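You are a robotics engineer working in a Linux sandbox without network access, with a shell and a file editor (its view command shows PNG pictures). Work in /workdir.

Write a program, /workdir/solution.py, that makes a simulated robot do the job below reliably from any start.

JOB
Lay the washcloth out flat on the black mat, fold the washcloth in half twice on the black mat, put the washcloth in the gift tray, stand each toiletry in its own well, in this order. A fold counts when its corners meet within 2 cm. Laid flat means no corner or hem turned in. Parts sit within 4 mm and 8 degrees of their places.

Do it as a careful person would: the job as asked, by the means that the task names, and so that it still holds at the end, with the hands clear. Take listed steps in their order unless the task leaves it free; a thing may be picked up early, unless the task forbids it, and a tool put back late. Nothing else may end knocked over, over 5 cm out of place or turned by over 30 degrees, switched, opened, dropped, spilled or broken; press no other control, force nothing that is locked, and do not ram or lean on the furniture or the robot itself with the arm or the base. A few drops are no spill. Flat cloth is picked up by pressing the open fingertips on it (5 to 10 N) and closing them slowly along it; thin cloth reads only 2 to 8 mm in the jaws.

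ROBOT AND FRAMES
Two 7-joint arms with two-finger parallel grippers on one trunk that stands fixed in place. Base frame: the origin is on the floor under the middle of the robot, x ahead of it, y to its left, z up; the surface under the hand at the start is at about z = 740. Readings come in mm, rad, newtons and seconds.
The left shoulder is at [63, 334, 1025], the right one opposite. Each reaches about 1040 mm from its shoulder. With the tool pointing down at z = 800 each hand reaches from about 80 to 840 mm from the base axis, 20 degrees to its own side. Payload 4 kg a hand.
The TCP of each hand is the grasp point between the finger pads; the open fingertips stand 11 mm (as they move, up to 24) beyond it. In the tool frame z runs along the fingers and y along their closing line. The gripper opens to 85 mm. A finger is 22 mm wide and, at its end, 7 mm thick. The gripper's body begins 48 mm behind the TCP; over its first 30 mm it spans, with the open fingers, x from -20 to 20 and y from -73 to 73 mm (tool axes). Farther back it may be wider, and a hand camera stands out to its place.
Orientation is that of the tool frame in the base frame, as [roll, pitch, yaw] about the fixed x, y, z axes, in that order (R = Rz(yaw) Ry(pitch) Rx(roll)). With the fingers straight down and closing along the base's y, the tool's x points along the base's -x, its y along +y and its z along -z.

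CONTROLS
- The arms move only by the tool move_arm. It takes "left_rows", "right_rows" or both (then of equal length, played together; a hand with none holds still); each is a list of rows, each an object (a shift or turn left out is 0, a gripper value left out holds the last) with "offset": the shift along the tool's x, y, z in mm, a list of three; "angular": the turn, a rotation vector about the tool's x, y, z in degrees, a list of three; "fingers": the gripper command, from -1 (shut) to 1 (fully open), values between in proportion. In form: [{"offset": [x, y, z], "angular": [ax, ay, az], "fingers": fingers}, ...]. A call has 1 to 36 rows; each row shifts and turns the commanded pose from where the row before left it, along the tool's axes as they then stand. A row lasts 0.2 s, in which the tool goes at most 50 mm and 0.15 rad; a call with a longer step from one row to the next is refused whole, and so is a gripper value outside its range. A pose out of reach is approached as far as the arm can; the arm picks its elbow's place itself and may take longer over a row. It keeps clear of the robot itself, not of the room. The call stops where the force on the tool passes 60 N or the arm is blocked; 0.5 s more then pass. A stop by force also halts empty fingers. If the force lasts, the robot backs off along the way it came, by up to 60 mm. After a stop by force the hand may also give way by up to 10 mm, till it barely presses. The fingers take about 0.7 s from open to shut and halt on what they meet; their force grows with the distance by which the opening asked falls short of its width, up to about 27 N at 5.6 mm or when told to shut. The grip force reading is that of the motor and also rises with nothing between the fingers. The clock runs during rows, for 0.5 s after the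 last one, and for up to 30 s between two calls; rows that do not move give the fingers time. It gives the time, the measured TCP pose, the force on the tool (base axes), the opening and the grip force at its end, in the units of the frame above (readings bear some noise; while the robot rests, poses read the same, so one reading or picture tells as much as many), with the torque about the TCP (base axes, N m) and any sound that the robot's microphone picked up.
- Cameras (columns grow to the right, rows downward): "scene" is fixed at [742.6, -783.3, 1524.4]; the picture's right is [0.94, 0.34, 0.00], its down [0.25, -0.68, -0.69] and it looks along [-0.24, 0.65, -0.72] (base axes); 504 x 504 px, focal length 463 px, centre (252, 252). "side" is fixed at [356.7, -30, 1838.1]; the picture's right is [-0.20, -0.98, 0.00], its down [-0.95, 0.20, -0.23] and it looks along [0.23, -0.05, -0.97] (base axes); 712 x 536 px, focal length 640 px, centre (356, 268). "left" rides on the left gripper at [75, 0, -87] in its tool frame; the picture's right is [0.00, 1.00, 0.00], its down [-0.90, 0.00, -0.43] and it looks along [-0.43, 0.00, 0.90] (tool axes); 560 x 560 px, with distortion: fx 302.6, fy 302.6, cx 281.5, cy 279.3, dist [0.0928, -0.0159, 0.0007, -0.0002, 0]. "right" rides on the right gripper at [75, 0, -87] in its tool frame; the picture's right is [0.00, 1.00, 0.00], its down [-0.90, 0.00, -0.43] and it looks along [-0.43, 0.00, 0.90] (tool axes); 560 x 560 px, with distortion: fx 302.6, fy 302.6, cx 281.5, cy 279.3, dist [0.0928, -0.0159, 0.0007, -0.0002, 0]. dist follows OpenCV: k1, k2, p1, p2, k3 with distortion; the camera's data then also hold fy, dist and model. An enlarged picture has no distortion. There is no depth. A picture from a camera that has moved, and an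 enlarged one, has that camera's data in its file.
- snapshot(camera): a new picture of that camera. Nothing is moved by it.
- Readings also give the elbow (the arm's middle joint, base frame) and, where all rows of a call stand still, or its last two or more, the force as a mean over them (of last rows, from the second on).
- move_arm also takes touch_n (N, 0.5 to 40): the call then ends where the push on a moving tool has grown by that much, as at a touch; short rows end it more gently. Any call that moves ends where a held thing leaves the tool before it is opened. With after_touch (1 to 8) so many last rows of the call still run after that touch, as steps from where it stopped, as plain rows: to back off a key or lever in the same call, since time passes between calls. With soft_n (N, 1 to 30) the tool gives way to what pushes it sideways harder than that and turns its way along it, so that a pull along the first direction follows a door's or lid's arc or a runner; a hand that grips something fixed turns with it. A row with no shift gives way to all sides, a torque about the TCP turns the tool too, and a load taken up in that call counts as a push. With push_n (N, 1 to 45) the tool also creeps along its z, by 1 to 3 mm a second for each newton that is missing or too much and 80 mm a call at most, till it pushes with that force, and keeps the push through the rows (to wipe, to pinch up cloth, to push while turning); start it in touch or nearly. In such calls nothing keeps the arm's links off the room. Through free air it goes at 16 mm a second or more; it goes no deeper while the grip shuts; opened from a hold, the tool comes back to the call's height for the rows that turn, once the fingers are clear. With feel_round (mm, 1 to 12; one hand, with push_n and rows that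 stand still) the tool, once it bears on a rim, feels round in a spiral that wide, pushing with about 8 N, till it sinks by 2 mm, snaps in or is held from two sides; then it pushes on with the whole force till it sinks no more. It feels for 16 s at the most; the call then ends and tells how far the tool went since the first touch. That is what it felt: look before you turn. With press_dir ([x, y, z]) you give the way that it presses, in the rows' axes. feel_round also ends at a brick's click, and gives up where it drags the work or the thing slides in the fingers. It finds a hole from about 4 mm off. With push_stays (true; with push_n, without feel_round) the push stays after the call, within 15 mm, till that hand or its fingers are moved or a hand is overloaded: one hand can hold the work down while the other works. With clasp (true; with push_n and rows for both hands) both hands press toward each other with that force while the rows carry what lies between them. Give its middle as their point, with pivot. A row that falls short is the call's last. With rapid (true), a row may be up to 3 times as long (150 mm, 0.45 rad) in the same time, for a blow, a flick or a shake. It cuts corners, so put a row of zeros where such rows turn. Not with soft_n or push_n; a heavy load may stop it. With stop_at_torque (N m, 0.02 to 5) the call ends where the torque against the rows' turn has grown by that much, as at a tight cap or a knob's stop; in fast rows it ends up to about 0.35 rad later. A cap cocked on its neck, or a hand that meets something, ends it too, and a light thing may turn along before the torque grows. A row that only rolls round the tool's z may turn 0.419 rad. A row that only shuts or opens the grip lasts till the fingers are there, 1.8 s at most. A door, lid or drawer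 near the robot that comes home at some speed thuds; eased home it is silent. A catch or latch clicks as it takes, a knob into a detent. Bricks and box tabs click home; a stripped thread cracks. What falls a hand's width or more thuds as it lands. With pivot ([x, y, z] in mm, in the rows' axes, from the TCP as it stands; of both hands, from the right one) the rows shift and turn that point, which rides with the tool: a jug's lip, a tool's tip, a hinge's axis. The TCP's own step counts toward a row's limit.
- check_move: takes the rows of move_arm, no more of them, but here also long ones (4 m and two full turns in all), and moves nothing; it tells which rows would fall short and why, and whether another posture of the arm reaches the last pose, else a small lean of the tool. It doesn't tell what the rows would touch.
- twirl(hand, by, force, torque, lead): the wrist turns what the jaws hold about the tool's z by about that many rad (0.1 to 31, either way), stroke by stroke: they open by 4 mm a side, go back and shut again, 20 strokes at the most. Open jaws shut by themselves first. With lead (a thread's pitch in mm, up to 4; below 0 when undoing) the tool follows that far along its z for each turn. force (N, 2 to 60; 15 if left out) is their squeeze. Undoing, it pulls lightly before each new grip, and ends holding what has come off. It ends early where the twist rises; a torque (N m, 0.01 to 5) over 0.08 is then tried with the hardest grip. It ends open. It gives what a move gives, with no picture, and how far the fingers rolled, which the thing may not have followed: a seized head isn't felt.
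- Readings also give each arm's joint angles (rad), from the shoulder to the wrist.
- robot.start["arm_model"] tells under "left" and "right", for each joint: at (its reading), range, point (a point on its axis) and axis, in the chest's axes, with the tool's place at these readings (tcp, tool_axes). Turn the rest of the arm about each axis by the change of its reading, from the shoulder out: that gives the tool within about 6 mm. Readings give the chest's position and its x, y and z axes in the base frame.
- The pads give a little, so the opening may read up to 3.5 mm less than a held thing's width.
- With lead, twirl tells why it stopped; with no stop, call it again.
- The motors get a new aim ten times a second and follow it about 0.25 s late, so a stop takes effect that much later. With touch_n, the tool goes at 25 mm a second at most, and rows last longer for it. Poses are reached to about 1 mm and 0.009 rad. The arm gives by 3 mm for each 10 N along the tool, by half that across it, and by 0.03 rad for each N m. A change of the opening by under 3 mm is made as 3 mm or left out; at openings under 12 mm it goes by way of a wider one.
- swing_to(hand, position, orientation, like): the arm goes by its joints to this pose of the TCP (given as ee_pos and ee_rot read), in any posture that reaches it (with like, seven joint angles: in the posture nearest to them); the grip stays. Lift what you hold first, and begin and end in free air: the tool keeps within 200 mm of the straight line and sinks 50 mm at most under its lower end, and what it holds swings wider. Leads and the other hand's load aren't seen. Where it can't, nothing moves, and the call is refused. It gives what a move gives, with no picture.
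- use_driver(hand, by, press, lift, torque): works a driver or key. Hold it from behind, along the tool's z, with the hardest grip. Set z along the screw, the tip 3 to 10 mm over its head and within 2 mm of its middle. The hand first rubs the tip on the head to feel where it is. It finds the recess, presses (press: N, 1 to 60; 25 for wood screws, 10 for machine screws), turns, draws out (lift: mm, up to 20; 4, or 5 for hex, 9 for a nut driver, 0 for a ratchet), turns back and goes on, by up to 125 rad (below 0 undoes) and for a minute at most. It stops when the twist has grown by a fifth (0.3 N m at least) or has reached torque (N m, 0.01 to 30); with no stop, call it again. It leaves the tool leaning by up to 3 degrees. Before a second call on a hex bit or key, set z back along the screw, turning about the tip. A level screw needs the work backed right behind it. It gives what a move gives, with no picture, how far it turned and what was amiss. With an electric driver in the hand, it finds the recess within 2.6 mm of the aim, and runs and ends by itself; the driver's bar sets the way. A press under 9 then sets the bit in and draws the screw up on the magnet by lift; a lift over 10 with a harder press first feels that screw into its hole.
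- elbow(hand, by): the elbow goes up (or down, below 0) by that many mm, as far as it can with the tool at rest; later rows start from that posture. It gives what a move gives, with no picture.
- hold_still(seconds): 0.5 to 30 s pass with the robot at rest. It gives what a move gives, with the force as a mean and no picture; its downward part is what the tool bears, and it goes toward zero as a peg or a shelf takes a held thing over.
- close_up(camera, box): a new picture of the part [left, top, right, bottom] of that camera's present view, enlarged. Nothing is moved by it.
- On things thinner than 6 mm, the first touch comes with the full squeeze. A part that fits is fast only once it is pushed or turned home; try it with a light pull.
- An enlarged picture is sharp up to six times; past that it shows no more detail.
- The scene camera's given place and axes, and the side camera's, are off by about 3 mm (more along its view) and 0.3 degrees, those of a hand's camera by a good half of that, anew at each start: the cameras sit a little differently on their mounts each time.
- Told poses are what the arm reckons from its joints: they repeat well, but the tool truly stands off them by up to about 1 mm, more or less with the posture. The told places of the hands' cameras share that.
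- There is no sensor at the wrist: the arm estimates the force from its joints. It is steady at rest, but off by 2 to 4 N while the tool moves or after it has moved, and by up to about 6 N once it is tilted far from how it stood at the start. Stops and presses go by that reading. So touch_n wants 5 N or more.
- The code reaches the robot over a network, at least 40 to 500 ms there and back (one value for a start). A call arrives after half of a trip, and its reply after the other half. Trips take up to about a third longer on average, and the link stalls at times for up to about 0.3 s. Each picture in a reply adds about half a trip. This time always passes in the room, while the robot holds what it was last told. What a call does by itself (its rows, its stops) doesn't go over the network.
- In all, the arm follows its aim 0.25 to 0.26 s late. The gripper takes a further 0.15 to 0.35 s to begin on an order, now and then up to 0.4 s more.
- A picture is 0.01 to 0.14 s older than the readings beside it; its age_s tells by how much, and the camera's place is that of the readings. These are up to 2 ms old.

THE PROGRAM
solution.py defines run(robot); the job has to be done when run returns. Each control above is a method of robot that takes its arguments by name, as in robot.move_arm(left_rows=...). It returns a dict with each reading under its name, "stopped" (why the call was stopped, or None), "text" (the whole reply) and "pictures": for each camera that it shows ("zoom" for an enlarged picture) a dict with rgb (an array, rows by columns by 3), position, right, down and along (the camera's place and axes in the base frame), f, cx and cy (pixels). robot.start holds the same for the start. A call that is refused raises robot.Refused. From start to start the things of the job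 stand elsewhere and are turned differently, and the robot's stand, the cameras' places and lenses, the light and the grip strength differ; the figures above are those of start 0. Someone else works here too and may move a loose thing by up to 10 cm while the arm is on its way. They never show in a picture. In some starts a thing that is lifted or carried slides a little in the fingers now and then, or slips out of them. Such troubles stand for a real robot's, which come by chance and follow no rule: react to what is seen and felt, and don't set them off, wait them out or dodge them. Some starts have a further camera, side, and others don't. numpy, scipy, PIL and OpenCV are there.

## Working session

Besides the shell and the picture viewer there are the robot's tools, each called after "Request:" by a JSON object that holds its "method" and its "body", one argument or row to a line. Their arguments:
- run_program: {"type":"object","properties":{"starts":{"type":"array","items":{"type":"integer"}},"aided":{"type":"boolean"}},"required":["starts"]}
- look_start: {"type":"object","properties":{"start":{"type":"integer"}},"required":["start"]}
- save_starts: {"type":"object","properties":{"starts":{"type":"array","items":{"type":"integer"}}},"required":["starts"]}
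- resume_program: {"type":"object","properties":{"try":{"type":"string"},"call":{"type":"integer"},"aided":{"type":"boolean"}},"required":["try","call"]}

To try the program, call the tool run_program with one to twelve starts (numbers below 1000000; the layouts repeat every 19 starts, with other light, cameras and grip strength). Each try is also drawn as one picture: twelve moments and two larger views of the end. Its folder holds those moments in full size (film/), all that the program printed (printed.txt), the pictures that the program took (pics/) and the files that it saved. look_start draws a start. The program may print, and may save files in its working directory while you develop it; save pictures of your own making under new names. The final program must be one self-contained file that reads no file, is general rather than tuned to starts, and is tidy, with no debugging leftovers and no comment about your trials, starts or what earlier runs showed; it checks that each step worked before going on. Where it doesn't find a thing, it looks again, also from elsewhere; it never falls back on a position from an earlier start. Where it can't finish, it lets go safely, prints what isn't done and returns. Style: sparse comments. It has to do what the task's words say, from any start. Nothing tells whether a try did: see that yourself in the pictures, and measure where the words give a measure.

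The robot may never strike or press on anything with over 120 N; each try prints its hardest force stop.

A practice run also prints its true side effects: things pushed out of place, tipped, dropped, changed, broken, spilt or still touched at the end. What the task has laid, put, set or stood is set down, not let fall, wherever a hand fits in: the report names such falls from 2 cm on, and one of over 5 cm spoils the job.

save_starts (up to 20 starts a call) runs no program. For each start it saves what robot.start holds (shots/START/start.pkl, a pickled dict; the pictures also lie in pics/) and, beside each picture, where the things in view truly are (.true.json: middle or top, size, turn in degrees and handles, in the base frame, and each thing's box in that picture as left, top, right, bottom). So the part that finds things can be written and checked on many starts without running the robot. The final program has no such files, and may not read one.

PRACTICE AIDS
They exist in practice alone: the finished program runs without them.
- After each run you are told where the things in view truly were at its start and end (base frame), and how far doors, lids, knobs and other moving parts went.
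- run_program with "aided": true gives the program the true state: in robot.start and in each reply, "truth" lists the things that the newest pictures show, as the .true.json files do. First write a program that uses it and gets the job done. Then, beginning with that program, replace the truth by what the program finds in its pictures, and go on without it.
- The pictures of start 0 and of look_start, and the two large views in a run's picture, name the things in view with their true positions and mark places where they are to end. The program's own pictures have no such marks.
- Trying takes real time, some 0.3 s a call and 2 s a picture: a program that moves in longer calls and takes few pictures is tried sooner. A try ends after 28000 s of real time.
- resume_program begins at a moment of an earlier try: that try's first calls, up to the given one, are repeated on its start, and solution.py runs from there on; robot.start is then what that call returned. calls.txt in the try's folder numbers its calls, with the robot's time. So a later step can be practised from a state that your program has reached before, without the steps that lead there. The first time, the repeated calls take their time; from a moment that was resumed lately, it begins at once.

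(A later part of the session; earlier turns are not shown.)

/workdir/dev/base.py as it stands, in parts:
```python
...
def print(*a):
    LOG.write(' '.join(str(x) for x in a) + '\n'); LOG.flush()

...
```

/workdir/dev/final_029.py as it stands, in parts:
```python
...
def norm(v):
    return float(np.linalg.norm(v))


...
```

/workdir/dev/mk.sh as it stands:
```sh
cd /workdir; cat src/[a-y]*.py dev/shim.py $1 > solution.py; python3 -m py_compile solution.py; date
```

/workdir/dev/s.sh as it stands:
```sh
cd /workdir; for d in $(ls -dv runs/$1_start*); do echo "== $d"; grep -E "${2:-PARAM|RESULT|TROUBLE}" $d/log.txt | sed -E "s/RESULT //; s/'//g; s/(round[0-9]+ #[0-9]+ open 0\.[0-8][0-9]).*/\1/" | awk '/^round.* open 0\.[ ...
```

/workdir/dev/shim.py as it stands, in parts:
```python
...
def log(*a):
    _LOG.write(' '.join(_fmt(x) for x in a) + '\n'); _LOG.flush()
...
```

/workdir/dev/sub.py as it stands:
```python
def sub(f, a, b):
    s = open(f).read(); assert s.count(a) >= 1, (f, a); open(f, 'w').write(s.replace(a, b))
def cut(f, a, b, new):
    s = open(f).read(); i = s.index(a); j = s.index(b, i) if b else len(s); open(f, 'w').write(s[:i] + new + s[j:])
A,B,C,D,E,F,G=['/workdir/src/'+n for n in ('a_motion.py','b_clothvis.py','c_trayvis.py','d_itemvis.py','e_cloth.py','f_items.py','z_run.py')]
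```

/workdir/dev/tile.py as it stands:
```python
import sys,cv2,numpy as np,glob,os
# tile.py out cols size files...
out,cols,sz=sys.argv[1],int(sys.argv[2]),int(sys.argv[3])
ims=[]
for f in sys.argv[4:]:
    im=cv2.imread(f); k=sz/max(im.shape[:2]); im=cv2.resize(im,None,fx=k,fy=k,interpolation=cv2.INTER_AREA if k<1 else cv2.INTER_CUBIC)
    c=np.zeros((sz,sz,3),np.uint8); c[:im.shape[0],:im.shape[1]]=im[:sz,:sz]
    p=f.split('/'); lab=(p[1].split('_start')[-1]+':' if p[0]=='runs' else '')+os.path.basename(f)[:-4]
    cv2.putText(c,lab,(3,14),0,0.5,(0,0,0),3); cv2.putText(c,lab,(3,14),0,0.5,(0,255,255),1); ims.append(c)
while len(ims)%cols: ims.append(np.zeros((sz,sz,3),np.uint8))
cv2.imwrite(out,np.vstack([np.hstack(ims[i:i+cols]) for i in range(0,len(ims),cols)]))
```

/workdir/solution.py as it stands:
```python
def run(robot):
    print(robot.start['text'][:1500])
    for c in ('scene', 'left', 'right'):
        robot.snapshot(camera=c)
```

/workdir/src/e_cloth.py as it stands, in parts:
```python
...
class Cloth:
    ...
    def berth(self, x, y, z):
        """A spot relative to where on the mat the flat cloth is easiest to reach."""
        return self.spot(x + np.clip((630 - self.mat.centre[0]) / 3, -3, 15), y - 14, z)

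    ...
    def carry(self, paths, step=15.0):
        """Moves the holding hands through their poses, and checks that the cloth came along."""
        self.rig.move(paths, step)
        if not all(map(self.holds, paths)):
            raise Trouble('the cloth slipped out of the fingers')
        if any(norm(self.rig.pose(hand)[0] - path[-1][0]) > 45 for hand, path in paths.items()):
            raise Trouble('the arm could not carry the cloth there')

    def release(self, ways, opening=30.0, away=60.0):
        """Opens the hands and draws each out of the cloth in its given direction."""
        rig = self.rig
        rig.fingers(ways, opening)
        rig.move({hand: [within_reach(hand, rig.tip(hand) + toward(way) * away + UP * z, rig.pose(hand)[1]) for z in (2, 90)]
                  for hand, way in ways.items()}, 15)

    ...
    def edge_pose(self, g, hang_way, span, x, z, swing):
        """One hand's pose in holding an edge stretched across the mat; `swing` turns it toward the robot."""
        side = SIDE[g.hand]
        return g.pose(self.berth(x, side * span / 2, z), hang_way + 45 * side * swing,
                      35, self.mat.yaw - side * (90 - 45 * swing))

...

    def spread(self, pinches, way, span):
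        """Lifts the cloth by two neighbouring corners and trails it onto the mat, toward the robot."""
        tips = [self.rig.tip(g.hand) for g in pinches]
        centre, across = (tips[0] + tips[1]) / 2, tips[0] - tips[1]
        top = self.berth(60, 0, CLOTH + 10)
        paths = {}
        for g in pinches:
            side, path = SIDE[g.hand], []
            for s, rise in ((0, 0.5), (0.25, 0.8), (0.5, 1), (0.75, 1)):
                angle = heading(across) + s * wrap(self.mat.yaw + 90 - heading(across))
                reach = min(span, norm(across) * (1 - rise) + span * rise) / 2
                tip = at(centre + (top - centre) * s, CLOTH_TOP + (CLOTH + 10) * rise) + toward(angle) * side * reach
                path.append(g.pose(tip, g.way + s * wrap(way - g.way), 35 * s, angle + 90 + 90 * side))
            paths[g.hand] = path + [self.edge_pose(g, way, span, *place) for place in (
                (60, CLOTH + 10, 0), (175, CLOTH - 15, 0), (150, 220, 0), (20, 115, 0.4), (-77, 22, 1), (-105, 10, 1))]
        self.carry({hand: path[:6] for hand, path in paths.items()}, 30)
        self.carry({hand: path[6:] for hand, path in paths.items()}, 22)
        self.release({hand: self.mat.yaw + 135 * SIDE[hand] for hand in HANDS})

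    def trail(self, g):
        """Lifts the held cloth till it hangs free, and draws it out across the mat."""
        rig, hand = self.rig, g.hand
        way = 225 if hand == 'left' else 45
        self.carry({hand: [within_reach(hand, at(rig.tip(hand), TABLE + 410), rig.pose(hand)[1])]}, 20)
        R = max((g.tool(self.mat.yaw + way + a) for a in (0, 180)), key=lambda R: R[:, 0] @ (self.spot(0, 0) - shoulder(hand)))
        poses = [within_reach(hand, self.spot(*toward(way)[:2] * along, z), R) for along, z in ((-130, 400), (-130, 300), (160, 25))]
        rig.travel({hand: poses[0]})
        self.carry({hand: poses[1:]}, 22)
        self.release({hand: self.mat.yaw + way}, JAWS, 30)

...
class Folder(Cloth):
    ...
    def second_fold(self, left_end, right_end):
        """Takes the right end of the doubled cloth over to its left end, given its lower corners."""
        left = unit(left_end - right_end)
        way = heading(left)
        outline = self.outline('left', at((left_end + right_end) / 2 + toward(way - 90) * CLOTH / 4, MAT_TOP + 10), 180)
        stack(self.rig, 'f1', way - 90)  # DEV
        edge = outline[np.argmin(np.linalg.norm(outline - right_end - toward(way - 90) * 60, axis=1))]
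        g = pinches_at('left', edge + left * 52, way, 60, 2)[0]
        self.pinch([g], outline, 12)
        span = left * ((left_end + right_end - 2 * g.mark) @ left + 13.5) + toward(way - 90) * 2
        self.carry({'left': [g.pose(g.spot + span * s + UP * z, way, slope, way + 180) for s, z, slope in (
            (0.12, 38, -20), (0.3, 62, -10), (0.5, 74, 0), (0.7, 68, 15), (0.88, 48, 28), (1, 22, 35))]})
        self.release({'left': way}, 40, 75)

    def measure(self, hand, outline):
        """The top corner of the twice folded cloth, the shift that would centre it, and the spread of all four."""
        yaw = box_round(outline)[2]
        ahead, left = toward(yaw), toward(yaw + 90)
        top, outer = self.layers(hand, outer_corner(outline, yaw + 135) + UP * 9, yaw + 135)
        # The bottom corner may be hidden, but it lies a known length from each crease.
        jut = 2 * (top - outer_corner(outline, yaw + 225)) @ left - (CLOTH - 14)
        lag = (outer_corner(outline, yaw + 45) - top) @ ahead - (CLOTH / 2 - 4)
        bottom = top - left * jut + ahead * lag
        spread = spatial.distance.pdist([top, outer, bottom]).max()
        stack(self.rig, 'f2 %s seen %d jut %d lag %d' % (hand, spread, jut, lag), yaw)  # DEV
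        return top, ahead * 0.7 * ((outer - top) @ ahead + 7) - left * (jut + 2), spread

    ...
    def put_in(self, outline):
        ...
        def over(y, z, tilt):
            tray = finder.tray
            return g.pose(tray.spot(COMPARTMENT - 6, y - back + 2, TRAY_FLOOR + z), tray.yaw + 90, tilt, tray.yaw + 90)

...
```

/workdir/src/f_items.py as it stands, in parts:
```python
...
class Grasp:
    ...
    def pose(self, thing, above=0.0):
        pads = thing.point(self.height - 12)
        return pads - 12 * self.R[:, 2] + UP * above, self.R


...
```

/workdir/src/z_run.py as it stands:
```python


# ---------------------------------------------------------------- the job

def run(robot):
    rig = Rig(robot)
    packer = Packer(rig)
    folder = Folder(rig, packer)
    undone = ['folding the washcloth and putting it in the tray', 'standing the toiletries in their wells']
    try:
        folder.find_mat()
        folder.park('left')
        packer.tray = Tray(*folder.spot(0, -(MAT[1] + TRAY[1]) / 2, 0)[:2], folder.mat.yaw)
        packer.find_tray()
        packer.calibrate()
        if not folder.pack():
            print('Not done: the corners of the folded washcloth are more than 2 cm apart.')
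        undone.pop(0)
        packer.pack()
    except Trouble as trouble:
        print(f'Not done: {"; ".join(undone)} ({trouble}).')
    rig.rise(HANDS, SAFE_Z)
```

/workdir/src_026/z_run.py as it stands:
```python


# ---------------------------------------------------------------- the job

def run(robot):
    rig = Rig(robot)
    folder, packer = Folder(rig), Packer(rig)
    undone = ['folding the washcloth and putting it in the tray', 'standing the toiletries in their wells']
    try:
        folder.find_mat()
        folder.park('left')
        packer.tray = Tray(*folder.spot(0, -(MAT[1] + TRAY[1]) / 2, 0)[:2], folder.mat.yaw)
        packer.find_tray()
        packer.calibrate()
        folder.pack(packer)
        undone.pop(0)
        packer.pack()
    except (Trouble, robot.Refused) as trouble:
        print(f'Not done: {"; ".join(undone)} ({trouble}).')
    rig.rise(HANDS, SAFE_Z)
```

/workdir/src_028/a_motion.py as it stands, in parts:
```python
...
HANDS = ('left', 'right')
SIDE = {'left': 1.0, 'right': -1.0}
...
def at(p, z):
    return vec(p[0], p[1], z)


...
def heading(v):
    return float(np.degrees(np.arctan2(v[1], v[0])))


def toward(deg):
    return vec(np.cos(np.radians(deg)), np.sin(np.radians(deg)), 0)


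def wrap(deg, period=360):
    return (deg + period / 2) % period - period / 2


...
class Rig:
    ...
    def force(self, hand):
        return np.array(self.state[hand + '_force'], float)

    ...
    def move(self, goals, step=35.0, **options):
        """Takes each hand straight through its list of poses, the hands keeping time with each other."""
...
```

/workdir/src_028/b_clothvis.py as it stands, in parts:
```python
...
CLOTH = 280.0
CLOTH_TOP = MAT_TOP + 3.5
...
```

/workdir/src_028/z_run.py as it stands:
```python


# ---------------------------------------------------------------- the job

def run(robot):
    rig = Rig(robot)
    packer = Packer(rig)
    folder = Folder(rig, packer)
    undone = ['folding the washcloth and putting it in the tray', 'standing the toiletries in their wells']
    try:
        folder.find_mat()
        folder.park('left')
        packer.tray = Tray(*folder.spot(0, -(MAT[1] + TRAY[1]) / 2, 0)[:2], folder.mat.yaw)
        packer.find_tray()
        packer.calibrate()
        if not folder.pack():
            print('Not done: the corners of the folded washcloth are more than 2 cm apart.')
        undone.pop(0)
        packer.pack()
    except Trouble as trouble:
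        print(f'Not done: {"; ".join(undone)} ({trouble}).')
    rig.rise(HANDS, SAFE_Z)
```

```bash
cd /workdir; cp dev/final_029.py solution.py; cat > dev/t_ten.py <<'EOF'
import glob,re,sys,numpy as np
for f in sorted(sum([glob.glob('runs/%s_start*/log.txt'%r) for r in sys.argv[1:]],[])):
    L=open(f).read().split('\n'); plan=''
    for i,l in enumerate(L):
        if 'RESULT plan' in l or 'RESULT round' in l or 'smooth' in l: plan=l[7:30]
        if 'RESULT survey' in l: plan='items'
        F=[(h,np.array(eval(p)),np.array(eval(x))) for h,p,x in re.findall(r'\| ([LR]) (\[.*?\]) F(\[.*?\])',l)]
        if F and max(np.linalg.norm(x) for _,_,x in F)>20 or 'passed its limit' in l:
            print(f[5:17],plan,'|',l.split()[0],*[(h,int(p[2]),x.astype(int).tolist()) for h,p,x in F], 'STOP' if 'limit' in l else '')
EOF
python3 dev/t_ten.py 025 026 027 028 | cut -c1-150 | head -70; grep -h "RESULT plan .* span" runs/02[5678]_start*/log.txt | awk '{print $3, $5}' | sort -n | tr '\n' ';'
```

```text
025_start8/l plan 205 span 234 | #31 ('L', 1031, [-2, -25, 0]) ('R', 1033, [0, 26, 0]) 
025_start8/l plan 205 span 234 | #32 ('L', 779, [4, -31, 4]) ('R', 786, [0, 29, -2]) 
026_start18/ plan 202 span 234 | #31 ('L', 1032, [0, -26, 0]) ('R', 1032, [0, 27, 0]) 
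028_start15/ plan 210 span 234 | #33 ('L', 1033, [-5, -25, -1]) ('R', 1031, [0, 22, -3]) 
028_start15/ plan 210 span 234 | #34 ('L', 777, [3, -30, 2]) ('R', 783, [-2, 28, -1]) 
028_start8/l plan 86 15 56.79 | #472 ('L', 970, [-1, -1, 0]) ('R', 793, [-33, -6, 12]) 
028_start8/l plan 131 15 57.34 | #530 ('L', 970, [0, 0, 0]) ('R', 792, [-32, -7, 11]) 
028_start8/l plan 131 15 56.04 | #548 ('L', 970, [0, 0, 0]) ('R', 793, [-34, -7, 10]) 
028_start8/l plan 131 15 56.36 | #566 ('L', 970, [-1, -1, 0]) ('R', 793, [-32, -8, 12]) 
028_start8/l plan 131 15 56.31 | #584 ('L', 970, [-1, 0, 0]) ('R', 792, [-33, -7, 11]) 
028_start8/l plan 131 15 56.35 | #602 ('L', 970, [0, 0, 0]) ('R', 793, [-33, -6, 12]) 
028_start8/l plan 131 15 55.72 | #620 ('L', 970, [-1, 0, 0]) ('R', 794, [-33, -6, 12]) 
028_start8/l plan 125 15 59.86 | #786 ('L', 970, [0, 0, 0]) ('R', 792, [-35, -9, 11]) 
028_start8/l plan 125 15 58.09 | #804 ('L', 970, [0, 0, 0]) ('R', 793, [-33, -8, 12]) 
028_start8/l plan 125 15 59.06 | #822 ('L', 970, [0, 0, 0]) ('R', 792, [-34, -8, 12]) 
028_start8/l plan 125 15 59.05 | #840 ('R', 791, [-32, -8, 11]) 
028_start8/l plan 125 15 58.77 | #858 ('L', 970, [-1, 0, 0]) ('R', 792, [-36, -7, 12]) 
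028_start8/l plan 125 15 57.81 | #876 ('L', 970, [-1, 0, 0]) ('R', 791, [-32, -7, 11]) 
028_start8/l plan 125 15 57.94 | #1022 ('L', 970, [-1, 0, 0]) ('R', 791, [-32, -7, 11]) 
028_start8/l plan 125 15 56.30 | #1040 ('L', 970, [0, 0, 0]) ('R', 793, [-34, -7, 12]) 
028_start8/l plan 125 15 56.60 | #1058 ('L', 970, [0, 0, 0]) ('R', 792, [-34, -6, 10]) 
028_start8/l plan 125 15 56.10 | #1076 ('L', 970, [-1, 0, 0]) ('R', 793, [-33, -6, 12]) 
028_start8/l plan 125 15 56.33 | #1094 ('L', 970, [-1, 0, 0]) ('R', 793, [-35, -6, 12]) 
028_start8/l plan 125 15 56.29 | #1112 ('L', 970, [0, 0, 0]) ('R', 794, [-33, -7, 11]) 
028_start8/l plan 149 15 59.94 | #1156 ('L', 970, [-1, -2, 0]) ('R', 792, [-36, -7, 11]) 
028_start8/l plan 149 15 57.79 | #1174 ('L', 970, [-1, -1, 0]) ('R', 792, [-33, -7, 13]) 
028_start8/l plan 149 15 57.27 | #1192 ('L', 970, [-1, -1, 0]) ('R', 792, [-36, -7, 13]) 
028_start8/l plan 149 15 57.61 | #1210 ('L', 970, [0, 0, 0]) ('R', 792, [-33, -6, 11]) 
028_start8/l plan 149 15 57.63 | #1228 ('L', 970, [-1, -1, 0]) ('R', 792, [-35, -7, 10]) 
028_start8/l plan 149 15 58.05 | #1246 ('L', 970, [-1, 0, 0]) ('R', 794, [-34, -7, 12]) 
-31 137;2 141;7 234;8 234;11 212;11 214;11 234;12 213;12 225;14 204;18 234;20 179;20 225;20 234;32 176;37 144;37 178;37 179;40 223;41 153;44 174;50 182;50 193;50 223;51 224;53 220;54 201;55 220;57 197;59 137;60 234;64 210;65 182;71 175;183 234;202 234;202 234;203 234;203 234;204 234;205 234;209 234;210 234;210 234;213 234;213 234;213 234;214 234;217 234;218 234;220 234;227 234;228 234;229 234;230 234;241 234;241 234;241 234;242 234;243 234;245 234;245 234;249 234;
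```

```bash
cd /workdir; sh dev/c.sh runs/028_start8/log.txt 515 535 260; cat dev/c.sh
```

```text
#515 | R [707,-150,968] w84.7 g0
#517 | R [661,-64,941] w84.7 g0
#519 | R [665,-26,930] w84.7 g0
SEARCH soap carton ([733, -128, 751], 0.00, 0.96, 0.97)
LABEL (15.29, 180) (126, 156)
LABEL (4.24, 270) (44, 50)
RESULT inspect soap [733, -128, 752] tilt 90 q 0.00 0.00 err [0, 0, 0] tilt 90
RESULT plan 131 15 57.34
#521 | R [733,-135,910] w60.1 g0
#522 | R [733,-135,836] w60.1 g0
THING spot soap [733, -129, 752] tilt 90 q 0.99 0.98 err [0, -0, 0] tilt 90
#524 | R [734,-136,812] w60.1 g0
#525 | R [733,-137,791] w60.1 g0
   >> stopped in row 2 (right hand): the force on the tool changed by as much as was asked
#526 | R [733,-136,909] w60.1 g0
#527 | R [727,-130,910] w0.0 g30
#528 | R [728,-128,818] w0.0 g29
#529 | R [727,-129,788] w0.0 g30 | soap [733,-128,752,90] in[5,-1,36]
   >> stopped in row 2 (right hand): the force on the tool changed by as much as was asked
#530 | L [467,529,970] w85.1 g0 | R [754,-127,792] w0.0 g27 | soap [734,-128,752,90] in[-21,0,40]
#531 | L [468,529,969] w85.1 g0 | R [758,-130,845] w0.0 g30 | soap [733,-128,752,90]
   >> right hand out of reach, approached as far as the arm can: row 3 (row 3: joint 4 at its end (1 is at the shoulder); short by 30.0 mm and 0.0 rad)
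RESULT coaxed
#532 | R [755,-131,866] w0.0 g30
   >> right hand out of reach, approached as far as the arm can: row 1 (row 1: joint 4 at its end (1 is at the shoulder); short by 11.0 mm and 0.0 rad)
#533 | R [733,-261,917] w85.1 g0
#535 | R [660,-191,941] w85.1 g0
# c.sh log from to : compact view
sed -n "/^#$2 /,/^#$3 /p" $1 | grep -v -E "^#[0-9]+ (close|snaps)" | sed 's/ F\[[^]]*\]//g; s/ move_ t=[0-9.]* r=[0-9]*//; s/\([0-9]\)\.[0-9]\([],]\)/\1\2/g' | cut -c1-${4:-190}
```

```bash
cd /workdir; sed -n "/^#524 /,/^#532 /p" runs/028_start8/log.txt | cut -c1-220; grep -o "gift \[[^]]*\]" runs/028_start8/log.txt | uniq | tr '\n' ' '; ls runs/028_start8/pics | grep png | awk -F_ '$1>590 && $1<640' | tr '\n' ' '; python3 dev/tile.py dev/v.png 4 380 $(ls runs/028_start8/pics/*.png | awk -F/ '{split($NF,a,"_"); if (a[1]>590 && a[1]<625) print}' | head -6) $(ls runs/028_start8/film/*.png | tail -n 6)
```

```text
#524 move_ t=829.9 r=1607 | R [734.0,-136.6,812.3] F[-2.0,-1.4,-1.0] w60.1 g0
#525 move_ t=831.8 r=1609 | R [733.2,-137.1,791.2] F[-1.9,0.3,-1.0] w60.1 g0
   >> stopped in row 2 (right hand): the force on the tool changed by as much as was asked
#526 move_ t=833.3 r=1610 | R [733.8,-136.5,909.7] F[-2.1,-1.9,-1.0] w60.1 g0
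#527 move_ t=836.4 r=1613 | R [727.0,-130.0,910.1] F[-3.2,-0.6,-2.6] w0.0 g30
#528 move_ t=837.6 r=1614 | R [728.1,-128.7,818.9] F[-0.7,-2.1,0.1] w0.0 g29
#529 move_ t=839.9 r=1617 | R [727.8,-129.6,788.1] F[-0.8,-0.7,-1.2] w0.0 g30 | soap [733,-128,752,90] in[5.2,-1.8,36.1]
   >> stopped in row 2 (right hand): the force on the tool changed by as much as was asked
#530 move_ t=842.6 r=1621 | L [467.7,529.3,970.1] F[-0.2,-0.4,-0.7] w85.1 g0 | R [754.9,-127.9,792.8] F[-32.5,-7.5,11.9] w0.0 g27 | soap [734,-128,752,90] in[-21.5,0.6,40.5]
#531 move_ t=845.1 r=1624 | L [468.9,529.6,969.3] F[-0.3,-0.1,0.6] w85.1 g0 | R [758.2,-130.1,845.2] F[-2.9,-1.0,-2.4] w0.0 g30 | soap [733,-128,752,90]
   >> right hand out of reach, approached as far as the arm can: row 3 (row 3: joint 4 at its end (1 is at the shoulder); short by 30.0 mm and 0.0 rad)
RESULT coaxed
#532 move_ t=846.9 r=1626 | R [755.5,-131.1,866.0] F[-2.1,-0.8,-2.1] w0.0 g30
gift [426,-90,758,0] 591_zoom.png 594_zoom.png 606_zoom.png 608_zoom.png 610_zoom.png 613_zoom.png 624_zoom.png 626_zoom.png 628_zoom.png 632_zoom.png 
```

View /workdir/dev/v.png

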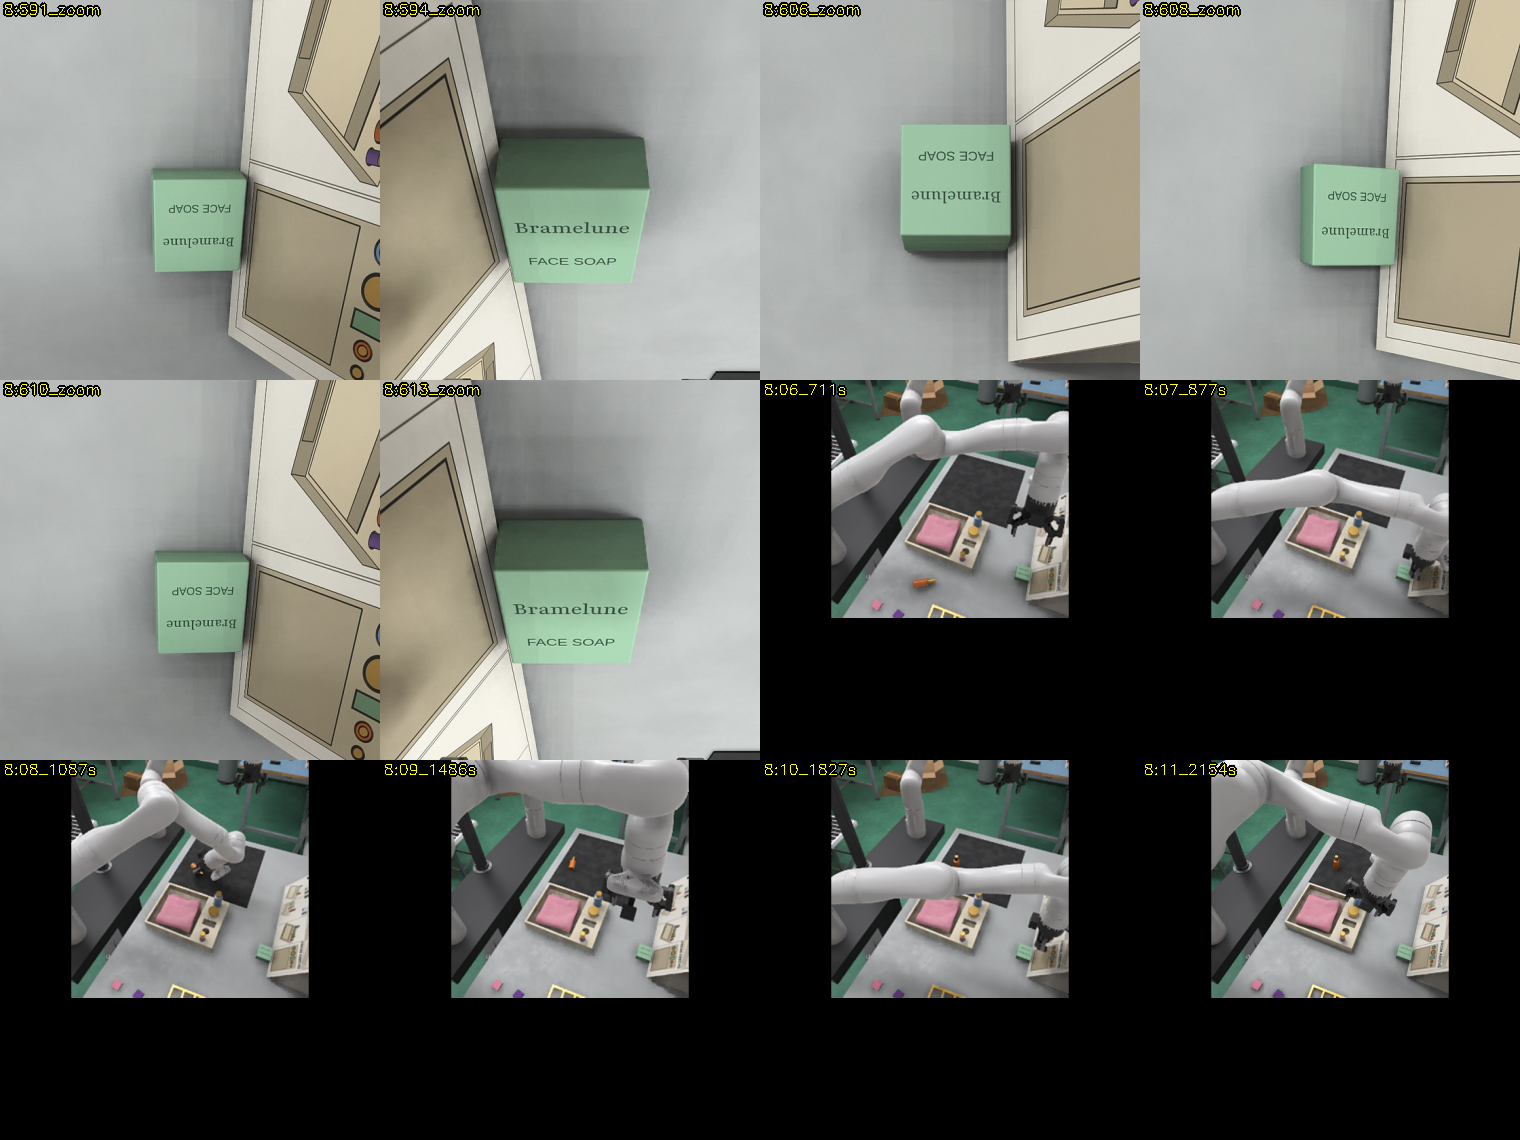

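```bash
cd /workdir; cat > dev/t_off.py <<'EOF'
import glob,re,sys,numpy as np
from scipy.spatial.distance import pdist
np.set_printoptions(precision=1,suppress=True,linewidth=200)
M=[];T=[];F=[]
for f in sorted(sum([glob.glob('runs/%s_start*/log.txt'%r) for r in sys.argv[1:]],[])):
    L=open(f).read().split('\n'); m=t=f1=None
    for l in L:
        g=re.search(r'#\d+ (\[\[.*\]\]) max',l)
        if not g: continue
        if 'f2 left' in l: m=eval(g[1])
        if 'f2 right' in l: t=eval(g[1])
        if 'RESULT f1 ' in l: f1=eval(g[1])
    if m and t: M.append(m);T.append(t);F.append(f1)
F=np.array(F); print('f1 mean',F.mean(0).ravel(),'sd',F.std(0).ravel()); print(' xy',np.sort(np.linalg.norm(F[...,:2],axis=2).max(1)).round()); print(' 3d',np.sort(np.linalg.norm(F,axis=2).max(1)).round())
for n,A in (('mat',M),('tray',T)):
    A=np.array(A); print(n,len(A),'mean',A.mean(0).ravel(),'sd',A.std(0).ravel())
    A=np.concatenate([np.zeros((len(A),1,3)),A],1)
    print(' xy',np.sort([pdist(a[:,:2]).max() for a in A]).round()); print(' 3d',np.sort([pdist(a).max() for a in A]).round())
    print(' 3d pairs',np.mean([pdist(a) for a in A],0))
EOF
python3 dev/t_off.py 026 027 028
```

```text
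f1 mean [ 0.6  4.5 13.  -2.3 11.2  9.6] sd [3.  1.9 5.5 2.5 2.3 3.7]
 xy [ 8.  8.  9.  9. 10. 10. 10. 10. 10. 11. 11. 11. 11. 11. 11. 12. 12. 12. 12. 13. 13. 13. 13. 13. 15. 15. 16. 17.]
 3d [11. 11. 13. 14. 14. 14. 14. 15. 15. 15. 16. 16. 16. 16. 17. 17. 19. 19. 20. 20. 21. 21. 21. 21. 22. 22. 24. 27.]
mat 28 mean [-1.9  3.5  5.7  1.2 11.2 11.7  0.6 -2.  17.8] sd [3.8 2.  1.1 5.5 3.3 1.8 5.  3.3 1.9]
 xy [11. 12. 12. 12. 12. 12. 12. 13. 13. 14. 14. 14. 14. 14. 15. 15. 15. 15. 16. 16. 16. 16. 16. 16. 17. 17. 19. 22.]
 3d [17. 17. 17. 17. 17. 18. 18. 18. 18. 18. 18. 19. 19. 19. 19. 19. 20. 20. 20. 20. 20. 20. 20. 22. 22. 23. 23. 25.]
 3d pairs [ 8.2 17.4 18.8 11.4 14.5 15.2]
tray 28 mean [-4.9  1.8  5.2 -3.9 10.  10.7 -5.8 -3.8 16.9] sd [3.8 3.9 1.1 6.3 5.8 2.5 5.5 6.3 2.5]
 xy [11. 12. 13. 14. 14. 14. 14. 14. 14. 14. 15. 15. 15. 15. 15. 15. 16. 16. 16. 17. 17. 18. 18. 19. 19. 20. 20. 31.]
 3d [17. 17. 17. 18. 18. 19. 19. 19. 19. 20. 20. 20. 20. 21. 21. 21. 21. 21. 21. 21. 22. 22. 23. 23. 23. 23. 24. 31.]
 3d pairs [ 9.  17.  20.  11.7 14.7 15.7]
```

```bash
cd /workdir; python3 dev/t_off.py 027 028; sh dev/s.sh 027 "RESULT (f1|f2|stroke)" | cut -c1-120
```

```text
f1 mean [ 1.3  4.8 12.2 -1.9 11.6  9.6] sd [3.  1.6 5.4 2.  1.9 3.9]
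 xy [ 8. 10. 10. 10. 11. 11. 11. 11. 11. 12. 12. 13. 13. 13. 15. 17.]
 3d [11. 13. 14. 14. 15. 15. 16. 16. 17. 17. 19. 20. 21. 21. 21. 27.]
mat 16 mean [-0.1  3.4  5.7  2.8 10.  11.9  3.1 -3.1 17.9] sd [3.4 1.9 0.8 3.8 3.  1.2 1.6 2.5 1.4]
 xy [11. 12. 12. 12. 12. 13. 13. 14. 14. 14. 15. 15. 16. 16. 16. 16.]
 3d [17. 17. 18. 18. 18. 18. 18. 18. 19. 19. 19. 20. 20. 20. 20. 23.]
 3d pairs [ 7.7 16.4 18.7 10.3 14.9 15. ]
tray 16 mean [-3.4  0.8  5.4 -2.4  7.8 11.  -4.5 -5.9 17.2] sd [3.3 4.2 0.8 5.3 5.4 1.5 3.8 5.1 2.3]
 xy [11. 12. 13. 14. 14. 14. 14. 15. 15. 15. 16. 16. 16. 17. 17. 18.]
 3d [17. 17. 19. 19. 19. 19. 20. 20. 20. 21. 21. 21. 22. 23. 23. 24.]
 3d pairs [ 8.3 15.4 19.8 10.5 15.  15.5]
== runs/027_start0
f1raw #68 [[2,6,19],[-6,11,10]] max 12 top 764 
f1 #81 [[2,6,19],[-3,12,8]] max 12 top 764 
f2 left seen 17 jut -2 lag -5 #96 [[-1,6,5],[0,14,12],[4,-1,18]] max 15 top 775 
f2 right seen 16 jut -11 lag 9 #117 [[-7,3,5],[-10,6,11],[-11,-11,17]] max 17 top 779 
== runs/027_start5
f1raw #66 [[0,5,20],[-2,11,9]] max 11 top 765 
f1 #73 [[0,5,20],[-2,11,9]] max 11 top 765 
f2 left seen 16 jut -1 lag -1 #88 [[-5,4,5],[1,12,13],[3,-2,18]] max 14 top 776 
f2 right seen 15 jut -11 lag 5 #109 [[-9,3,5],[-9,2,12],[-10,-12,17]] max 15 top 781 
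== runs/027_start6
f1raw #54 [[-3,6,11],[-7,12,10]] max 14 top 760 
f1 #73 [[0,9,8],[-4,12,10]] max 12 top 759 
f2 left seen 21 jut 9 lag -3 #88 [[-2,5,5],[0,15,13],[6,6,19]] max 15 top 775 
stroke [1.1, -11.8]
f2 left seen 14 jut -5 lag 2 #96 [[-1,5,6],[-3,9,12],[2,-3,18]] max 12 top 775 
stroke [3.5, 3.8]
f2 left seen 13 jut -1 lag 2 #104 [[-1,5,6],[0,11,12],[4,-1,18]] max 12 top 775 
f2 right seen 12 jut -7 lag 4 #125 [[-7,-6,4],[-9,6,10],[-9,-6,16]] max 12 top 779 
== runs/027_start7
f1raw #66 [[42,4,22],[58,11,9]] max 58 top 769 
f1 #79 [[-3,4,15],[-1,11,9]] max 11 top 760 
f2 left seen 19 jut 7 lag 6 #95 [[-5,5,6],[1,15,13],[1,6,18]] max 15 top 775 
stroke [6.1, -9.1]
f2 left seen 14 jut -5 lag 0 #103 [[-5,3,7],[3,9,13],[2,-3,18]] max 11 top 775 
f2 right seen 13 jut -13 lag 3 #124 [[-4,-1,7],[1,3,13],[-4,-11,18]] max 14 top 784 
== runs/027_start9
f1raw #66 [[-2,5,16],[-10,14,9]] max 16 top 761 
f1 #79 [[-2,5,16],[-6,12,10]] max 13 top 761 
f2 left seen 16 jut 4 lag -3 #94 [[-3,5,5],[-2,17,9],[2,5,18]] max 16 top 775 
stroke [0.8, -6.3]
f2 left seen 13 jut -4 lag 4 #102 [[-2,3,5],[-4,14,9],[0,1,18]] max 14 top 775 
stroke [4.3, 3.1]
f2 left seen 13 jut 0 lag 3 #110 [[-1,5,5],[-3,16,9],[3,4,18]] max 15 top 775 
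stroke [4.9, -1.1]
f2 left seen 14 jut -3 lag -1 #118 [[0,4,5],[-1,15,9],[3,2,18]] max 15 top 775 
f2 right seen 14 jut -4 lag 7 #140 [[-4,-3,5],[-10,7,8],[-11,-7,15]] max 14 top 780 
== runs/027_start10
f1raw #65 [[10,6,10],[3,10,8]] max 11 top 761 
f1 #90 [[3,3,14],[-3,10,9]] max 9 top 760 
f2 left seen 12 jut -2 lag 3 #106 [[3,4,7],[3,7,14],[2,-5,19]] max 12 top 775 
f2 right seen 12 jut -5 lag 6 #127 [[1,1,6],[1,5,12],[-3,-8,17]] max 13 top 779 
== runs/027_start12
f1raw #146 [[12,2,14],[8,10,9]] max 12 top 765 
f1 #177 [[7,3,12],[0,11,8]] max 11 top 765 
f2 left seen 20 jut -12 lag 0 #193 [[4,2,9],[10,8,11],[0,-8,19]] max 18 top 785 
stroke [5.1, 10.4]
f2 left seen 21 jut -5 lag 4 #201 [[7,7,9],[13,15,11],[0,-4,21]] max 22 top 784 
stroke [4.9, 3.2]
f2 left seen 23 jut -7 lag 5 #209 [[8,7,8],[13,15,11],[-2,-6,21]] max 25 top 783 
stroke [4.9, 5.5]
f2 left seen 23 jut -6 lag 4 #217 [[8,7,9],[16,18,11],[1,-3,22]] max 25 top 783 
f1raw #285 [[-7,5,12],[-7,12,12]] max 13 top 760 
f1 #304 [[-2,5,10],[-2,10,10]] max 10 top 760 
f2 left seen 16 jut -3 lag 1 #319 [[-4,4,5],[-1,11,11],[4,-4,18]] max 16 top 776 
f2 right seen 14 jut -6 lag 2 #340 [[-7,3,5],[-6,7,11],[-3,-8,18]] max 14 top 780 
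== runs/027_start14
f1raw #68 [[11,-1,22],[-3,10,9]] max 10 top 767 
f1 #87 [[3,3,14],[-3,10,9]] max 10 top 760 
f2 left seen 18 jut 4 lag 0 #102 [[1,2,6],[7,18,13],[5,5,17]] max 19 top 776 
stroke [1.0, -6.7]
f2 left seen 14 jut -1 lag 0 #110 [[2,-2,6],[7,13,13],[4,-1,17]] max 16 top 776 
f2 right seen 17 jut 4 lag 4 #131 [[-3,0,5],[-1,17,11],[-4,5,16]] max 17 top 778 
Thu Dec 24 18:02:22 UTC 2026
```

```bash
cd /workdir; python3 dev/tile.py dev/v.png 13 120 $(ls runs/029_start32/pics/*.png | tail -n +13 | head -n -34)
```

```text
(no output)
```

View /workdir/dev/v.png

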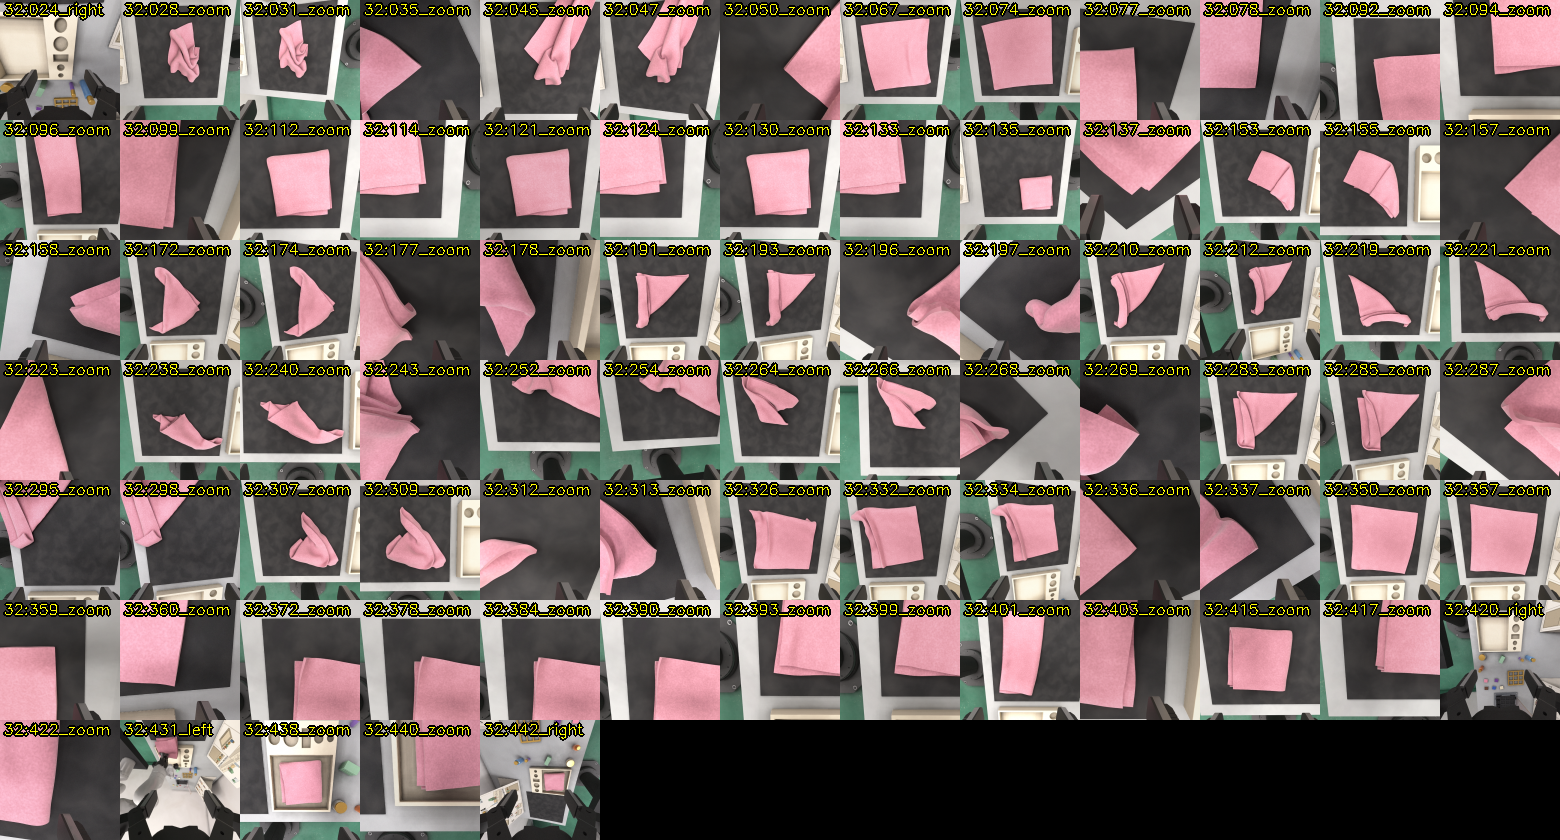

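```bash
cd /workdir; python3 dev/tile.py dev/v.png 4 380 runs/029_start32/pics/{092,094,096,112,114,124,130,133}_zoom.png;  python3 dev/tile.py dev/v2.png 13 120 $(ls runs/029_start38/pics/*.png | tail -n +13 | head -n -3)
```

```text
(no output)
```

View /workdir/dev/v.png

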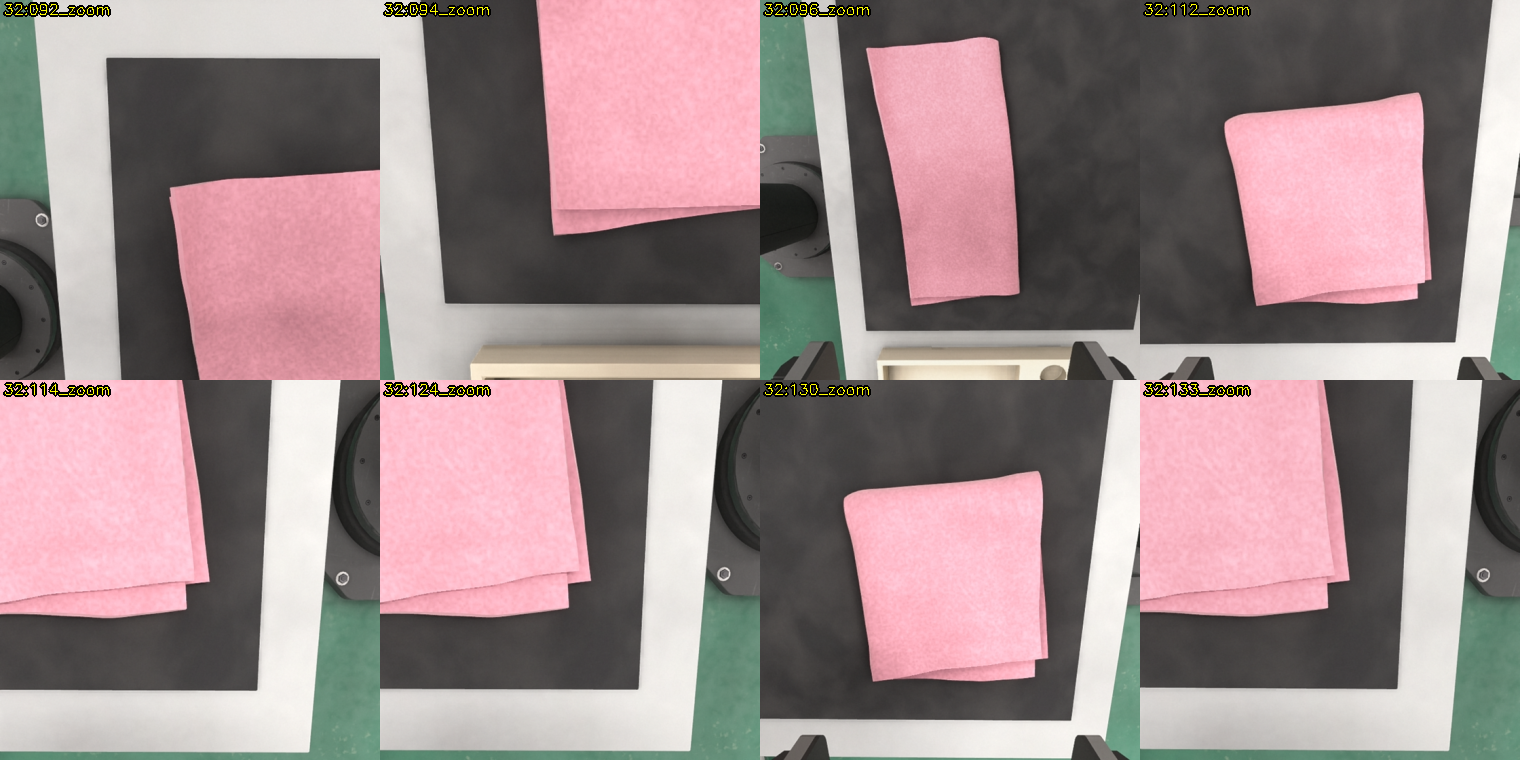

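View /workdir/dev/v2.png

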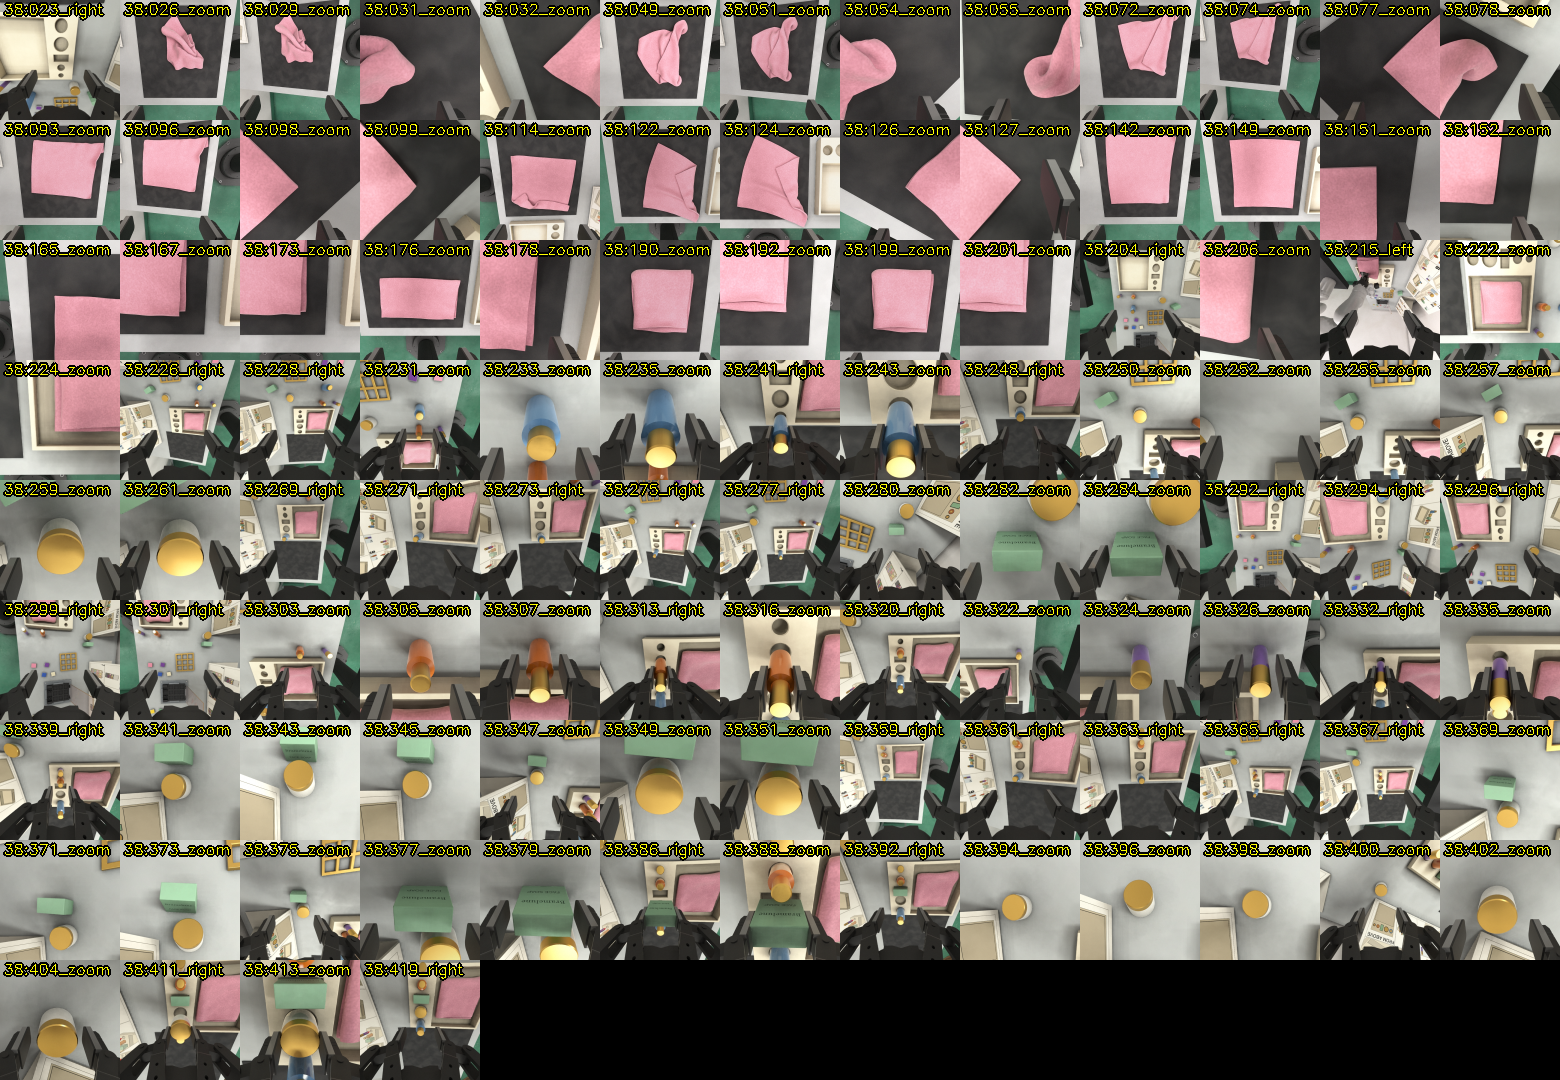

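```bash
cd /workdir/dev; cat > _e.py <<'EOF'
from sub import *
cut(E,"    def spread(self, pinches, way, span):","    def trail(self",'''    def spread(self, pinches, way, span):
        """Lifts the cloth by two neighbouring corners, draws it just taut and trails it onto the mat."""
        rig = self.rig

        def edge(width, *places):
            return {g.hand: [self.edge_pose(g, way, width, *place) for place in places] for g in pinches}

        left, right = map(rig.tip, HANDS)
        centre, across = (left + right) / 2, left - right
        top, slack = self.berth(60, 0, CLOTH + 10), span - 30
        paths = {}
        for g in pinches:
            side, path = SIDE[g.hand], []
            for s, rise in ((0, 0.5), (0.25, 0.8), (0.5, 1), (0.75, 1)):
                angle = heading(across) + s * wrap(self.mat.yaw + 90 - heading(across))
                reach = min(slack, norm(across) * (1 - rise) + slack * rise) / 2
                tip = at(centre + (top - centre) * s, CLOTH_TOP + (CLOTH + 10) * rise) + toward(angle) * side * reach
                path.append(g.pose(tip, g.way + s * wrap(way - g.way), 35 * s, angle + 90 + 90 * side))
            paths[g.hand] = path + [self.edge_pose(g, way, slack, 60, CLOTH + 10, 0)]
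        self.carry(paths, 30)
        rig.move(edge(span, (60, CLOTH + 10, 0)), 1.5, touch_n=9)
        if rig.state['stopped']:
            span = max(slack, norm(rig.tip('left') - rig.tip('right')) - 3)
        log('RESULT taut', int(span), int(slack + 30), rig.force('left'))  # DEV
        self.carry(edge(span, (175, CLOTH - 15, 0)), 30)
        self.carry(edge(span, (150, 220, 0), (20, 115, 0.4), (-77, 22, 1), (-105, 10, 1)), 22)
        self.release({hand: self.mat.yaw + 135 * SIDE[hand] for hand in HANDS})

''')
sub(E,"(jut + 2)","(jut + 1)")
sub(E,"+ 13.5) +","+ 14) +")
sub(E,"y - back + 2,","y - back + 4,")
EOF
python3 _e.py; sh mk.sh src/z_run.py
```

```text
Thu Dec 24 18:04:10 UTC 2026
```

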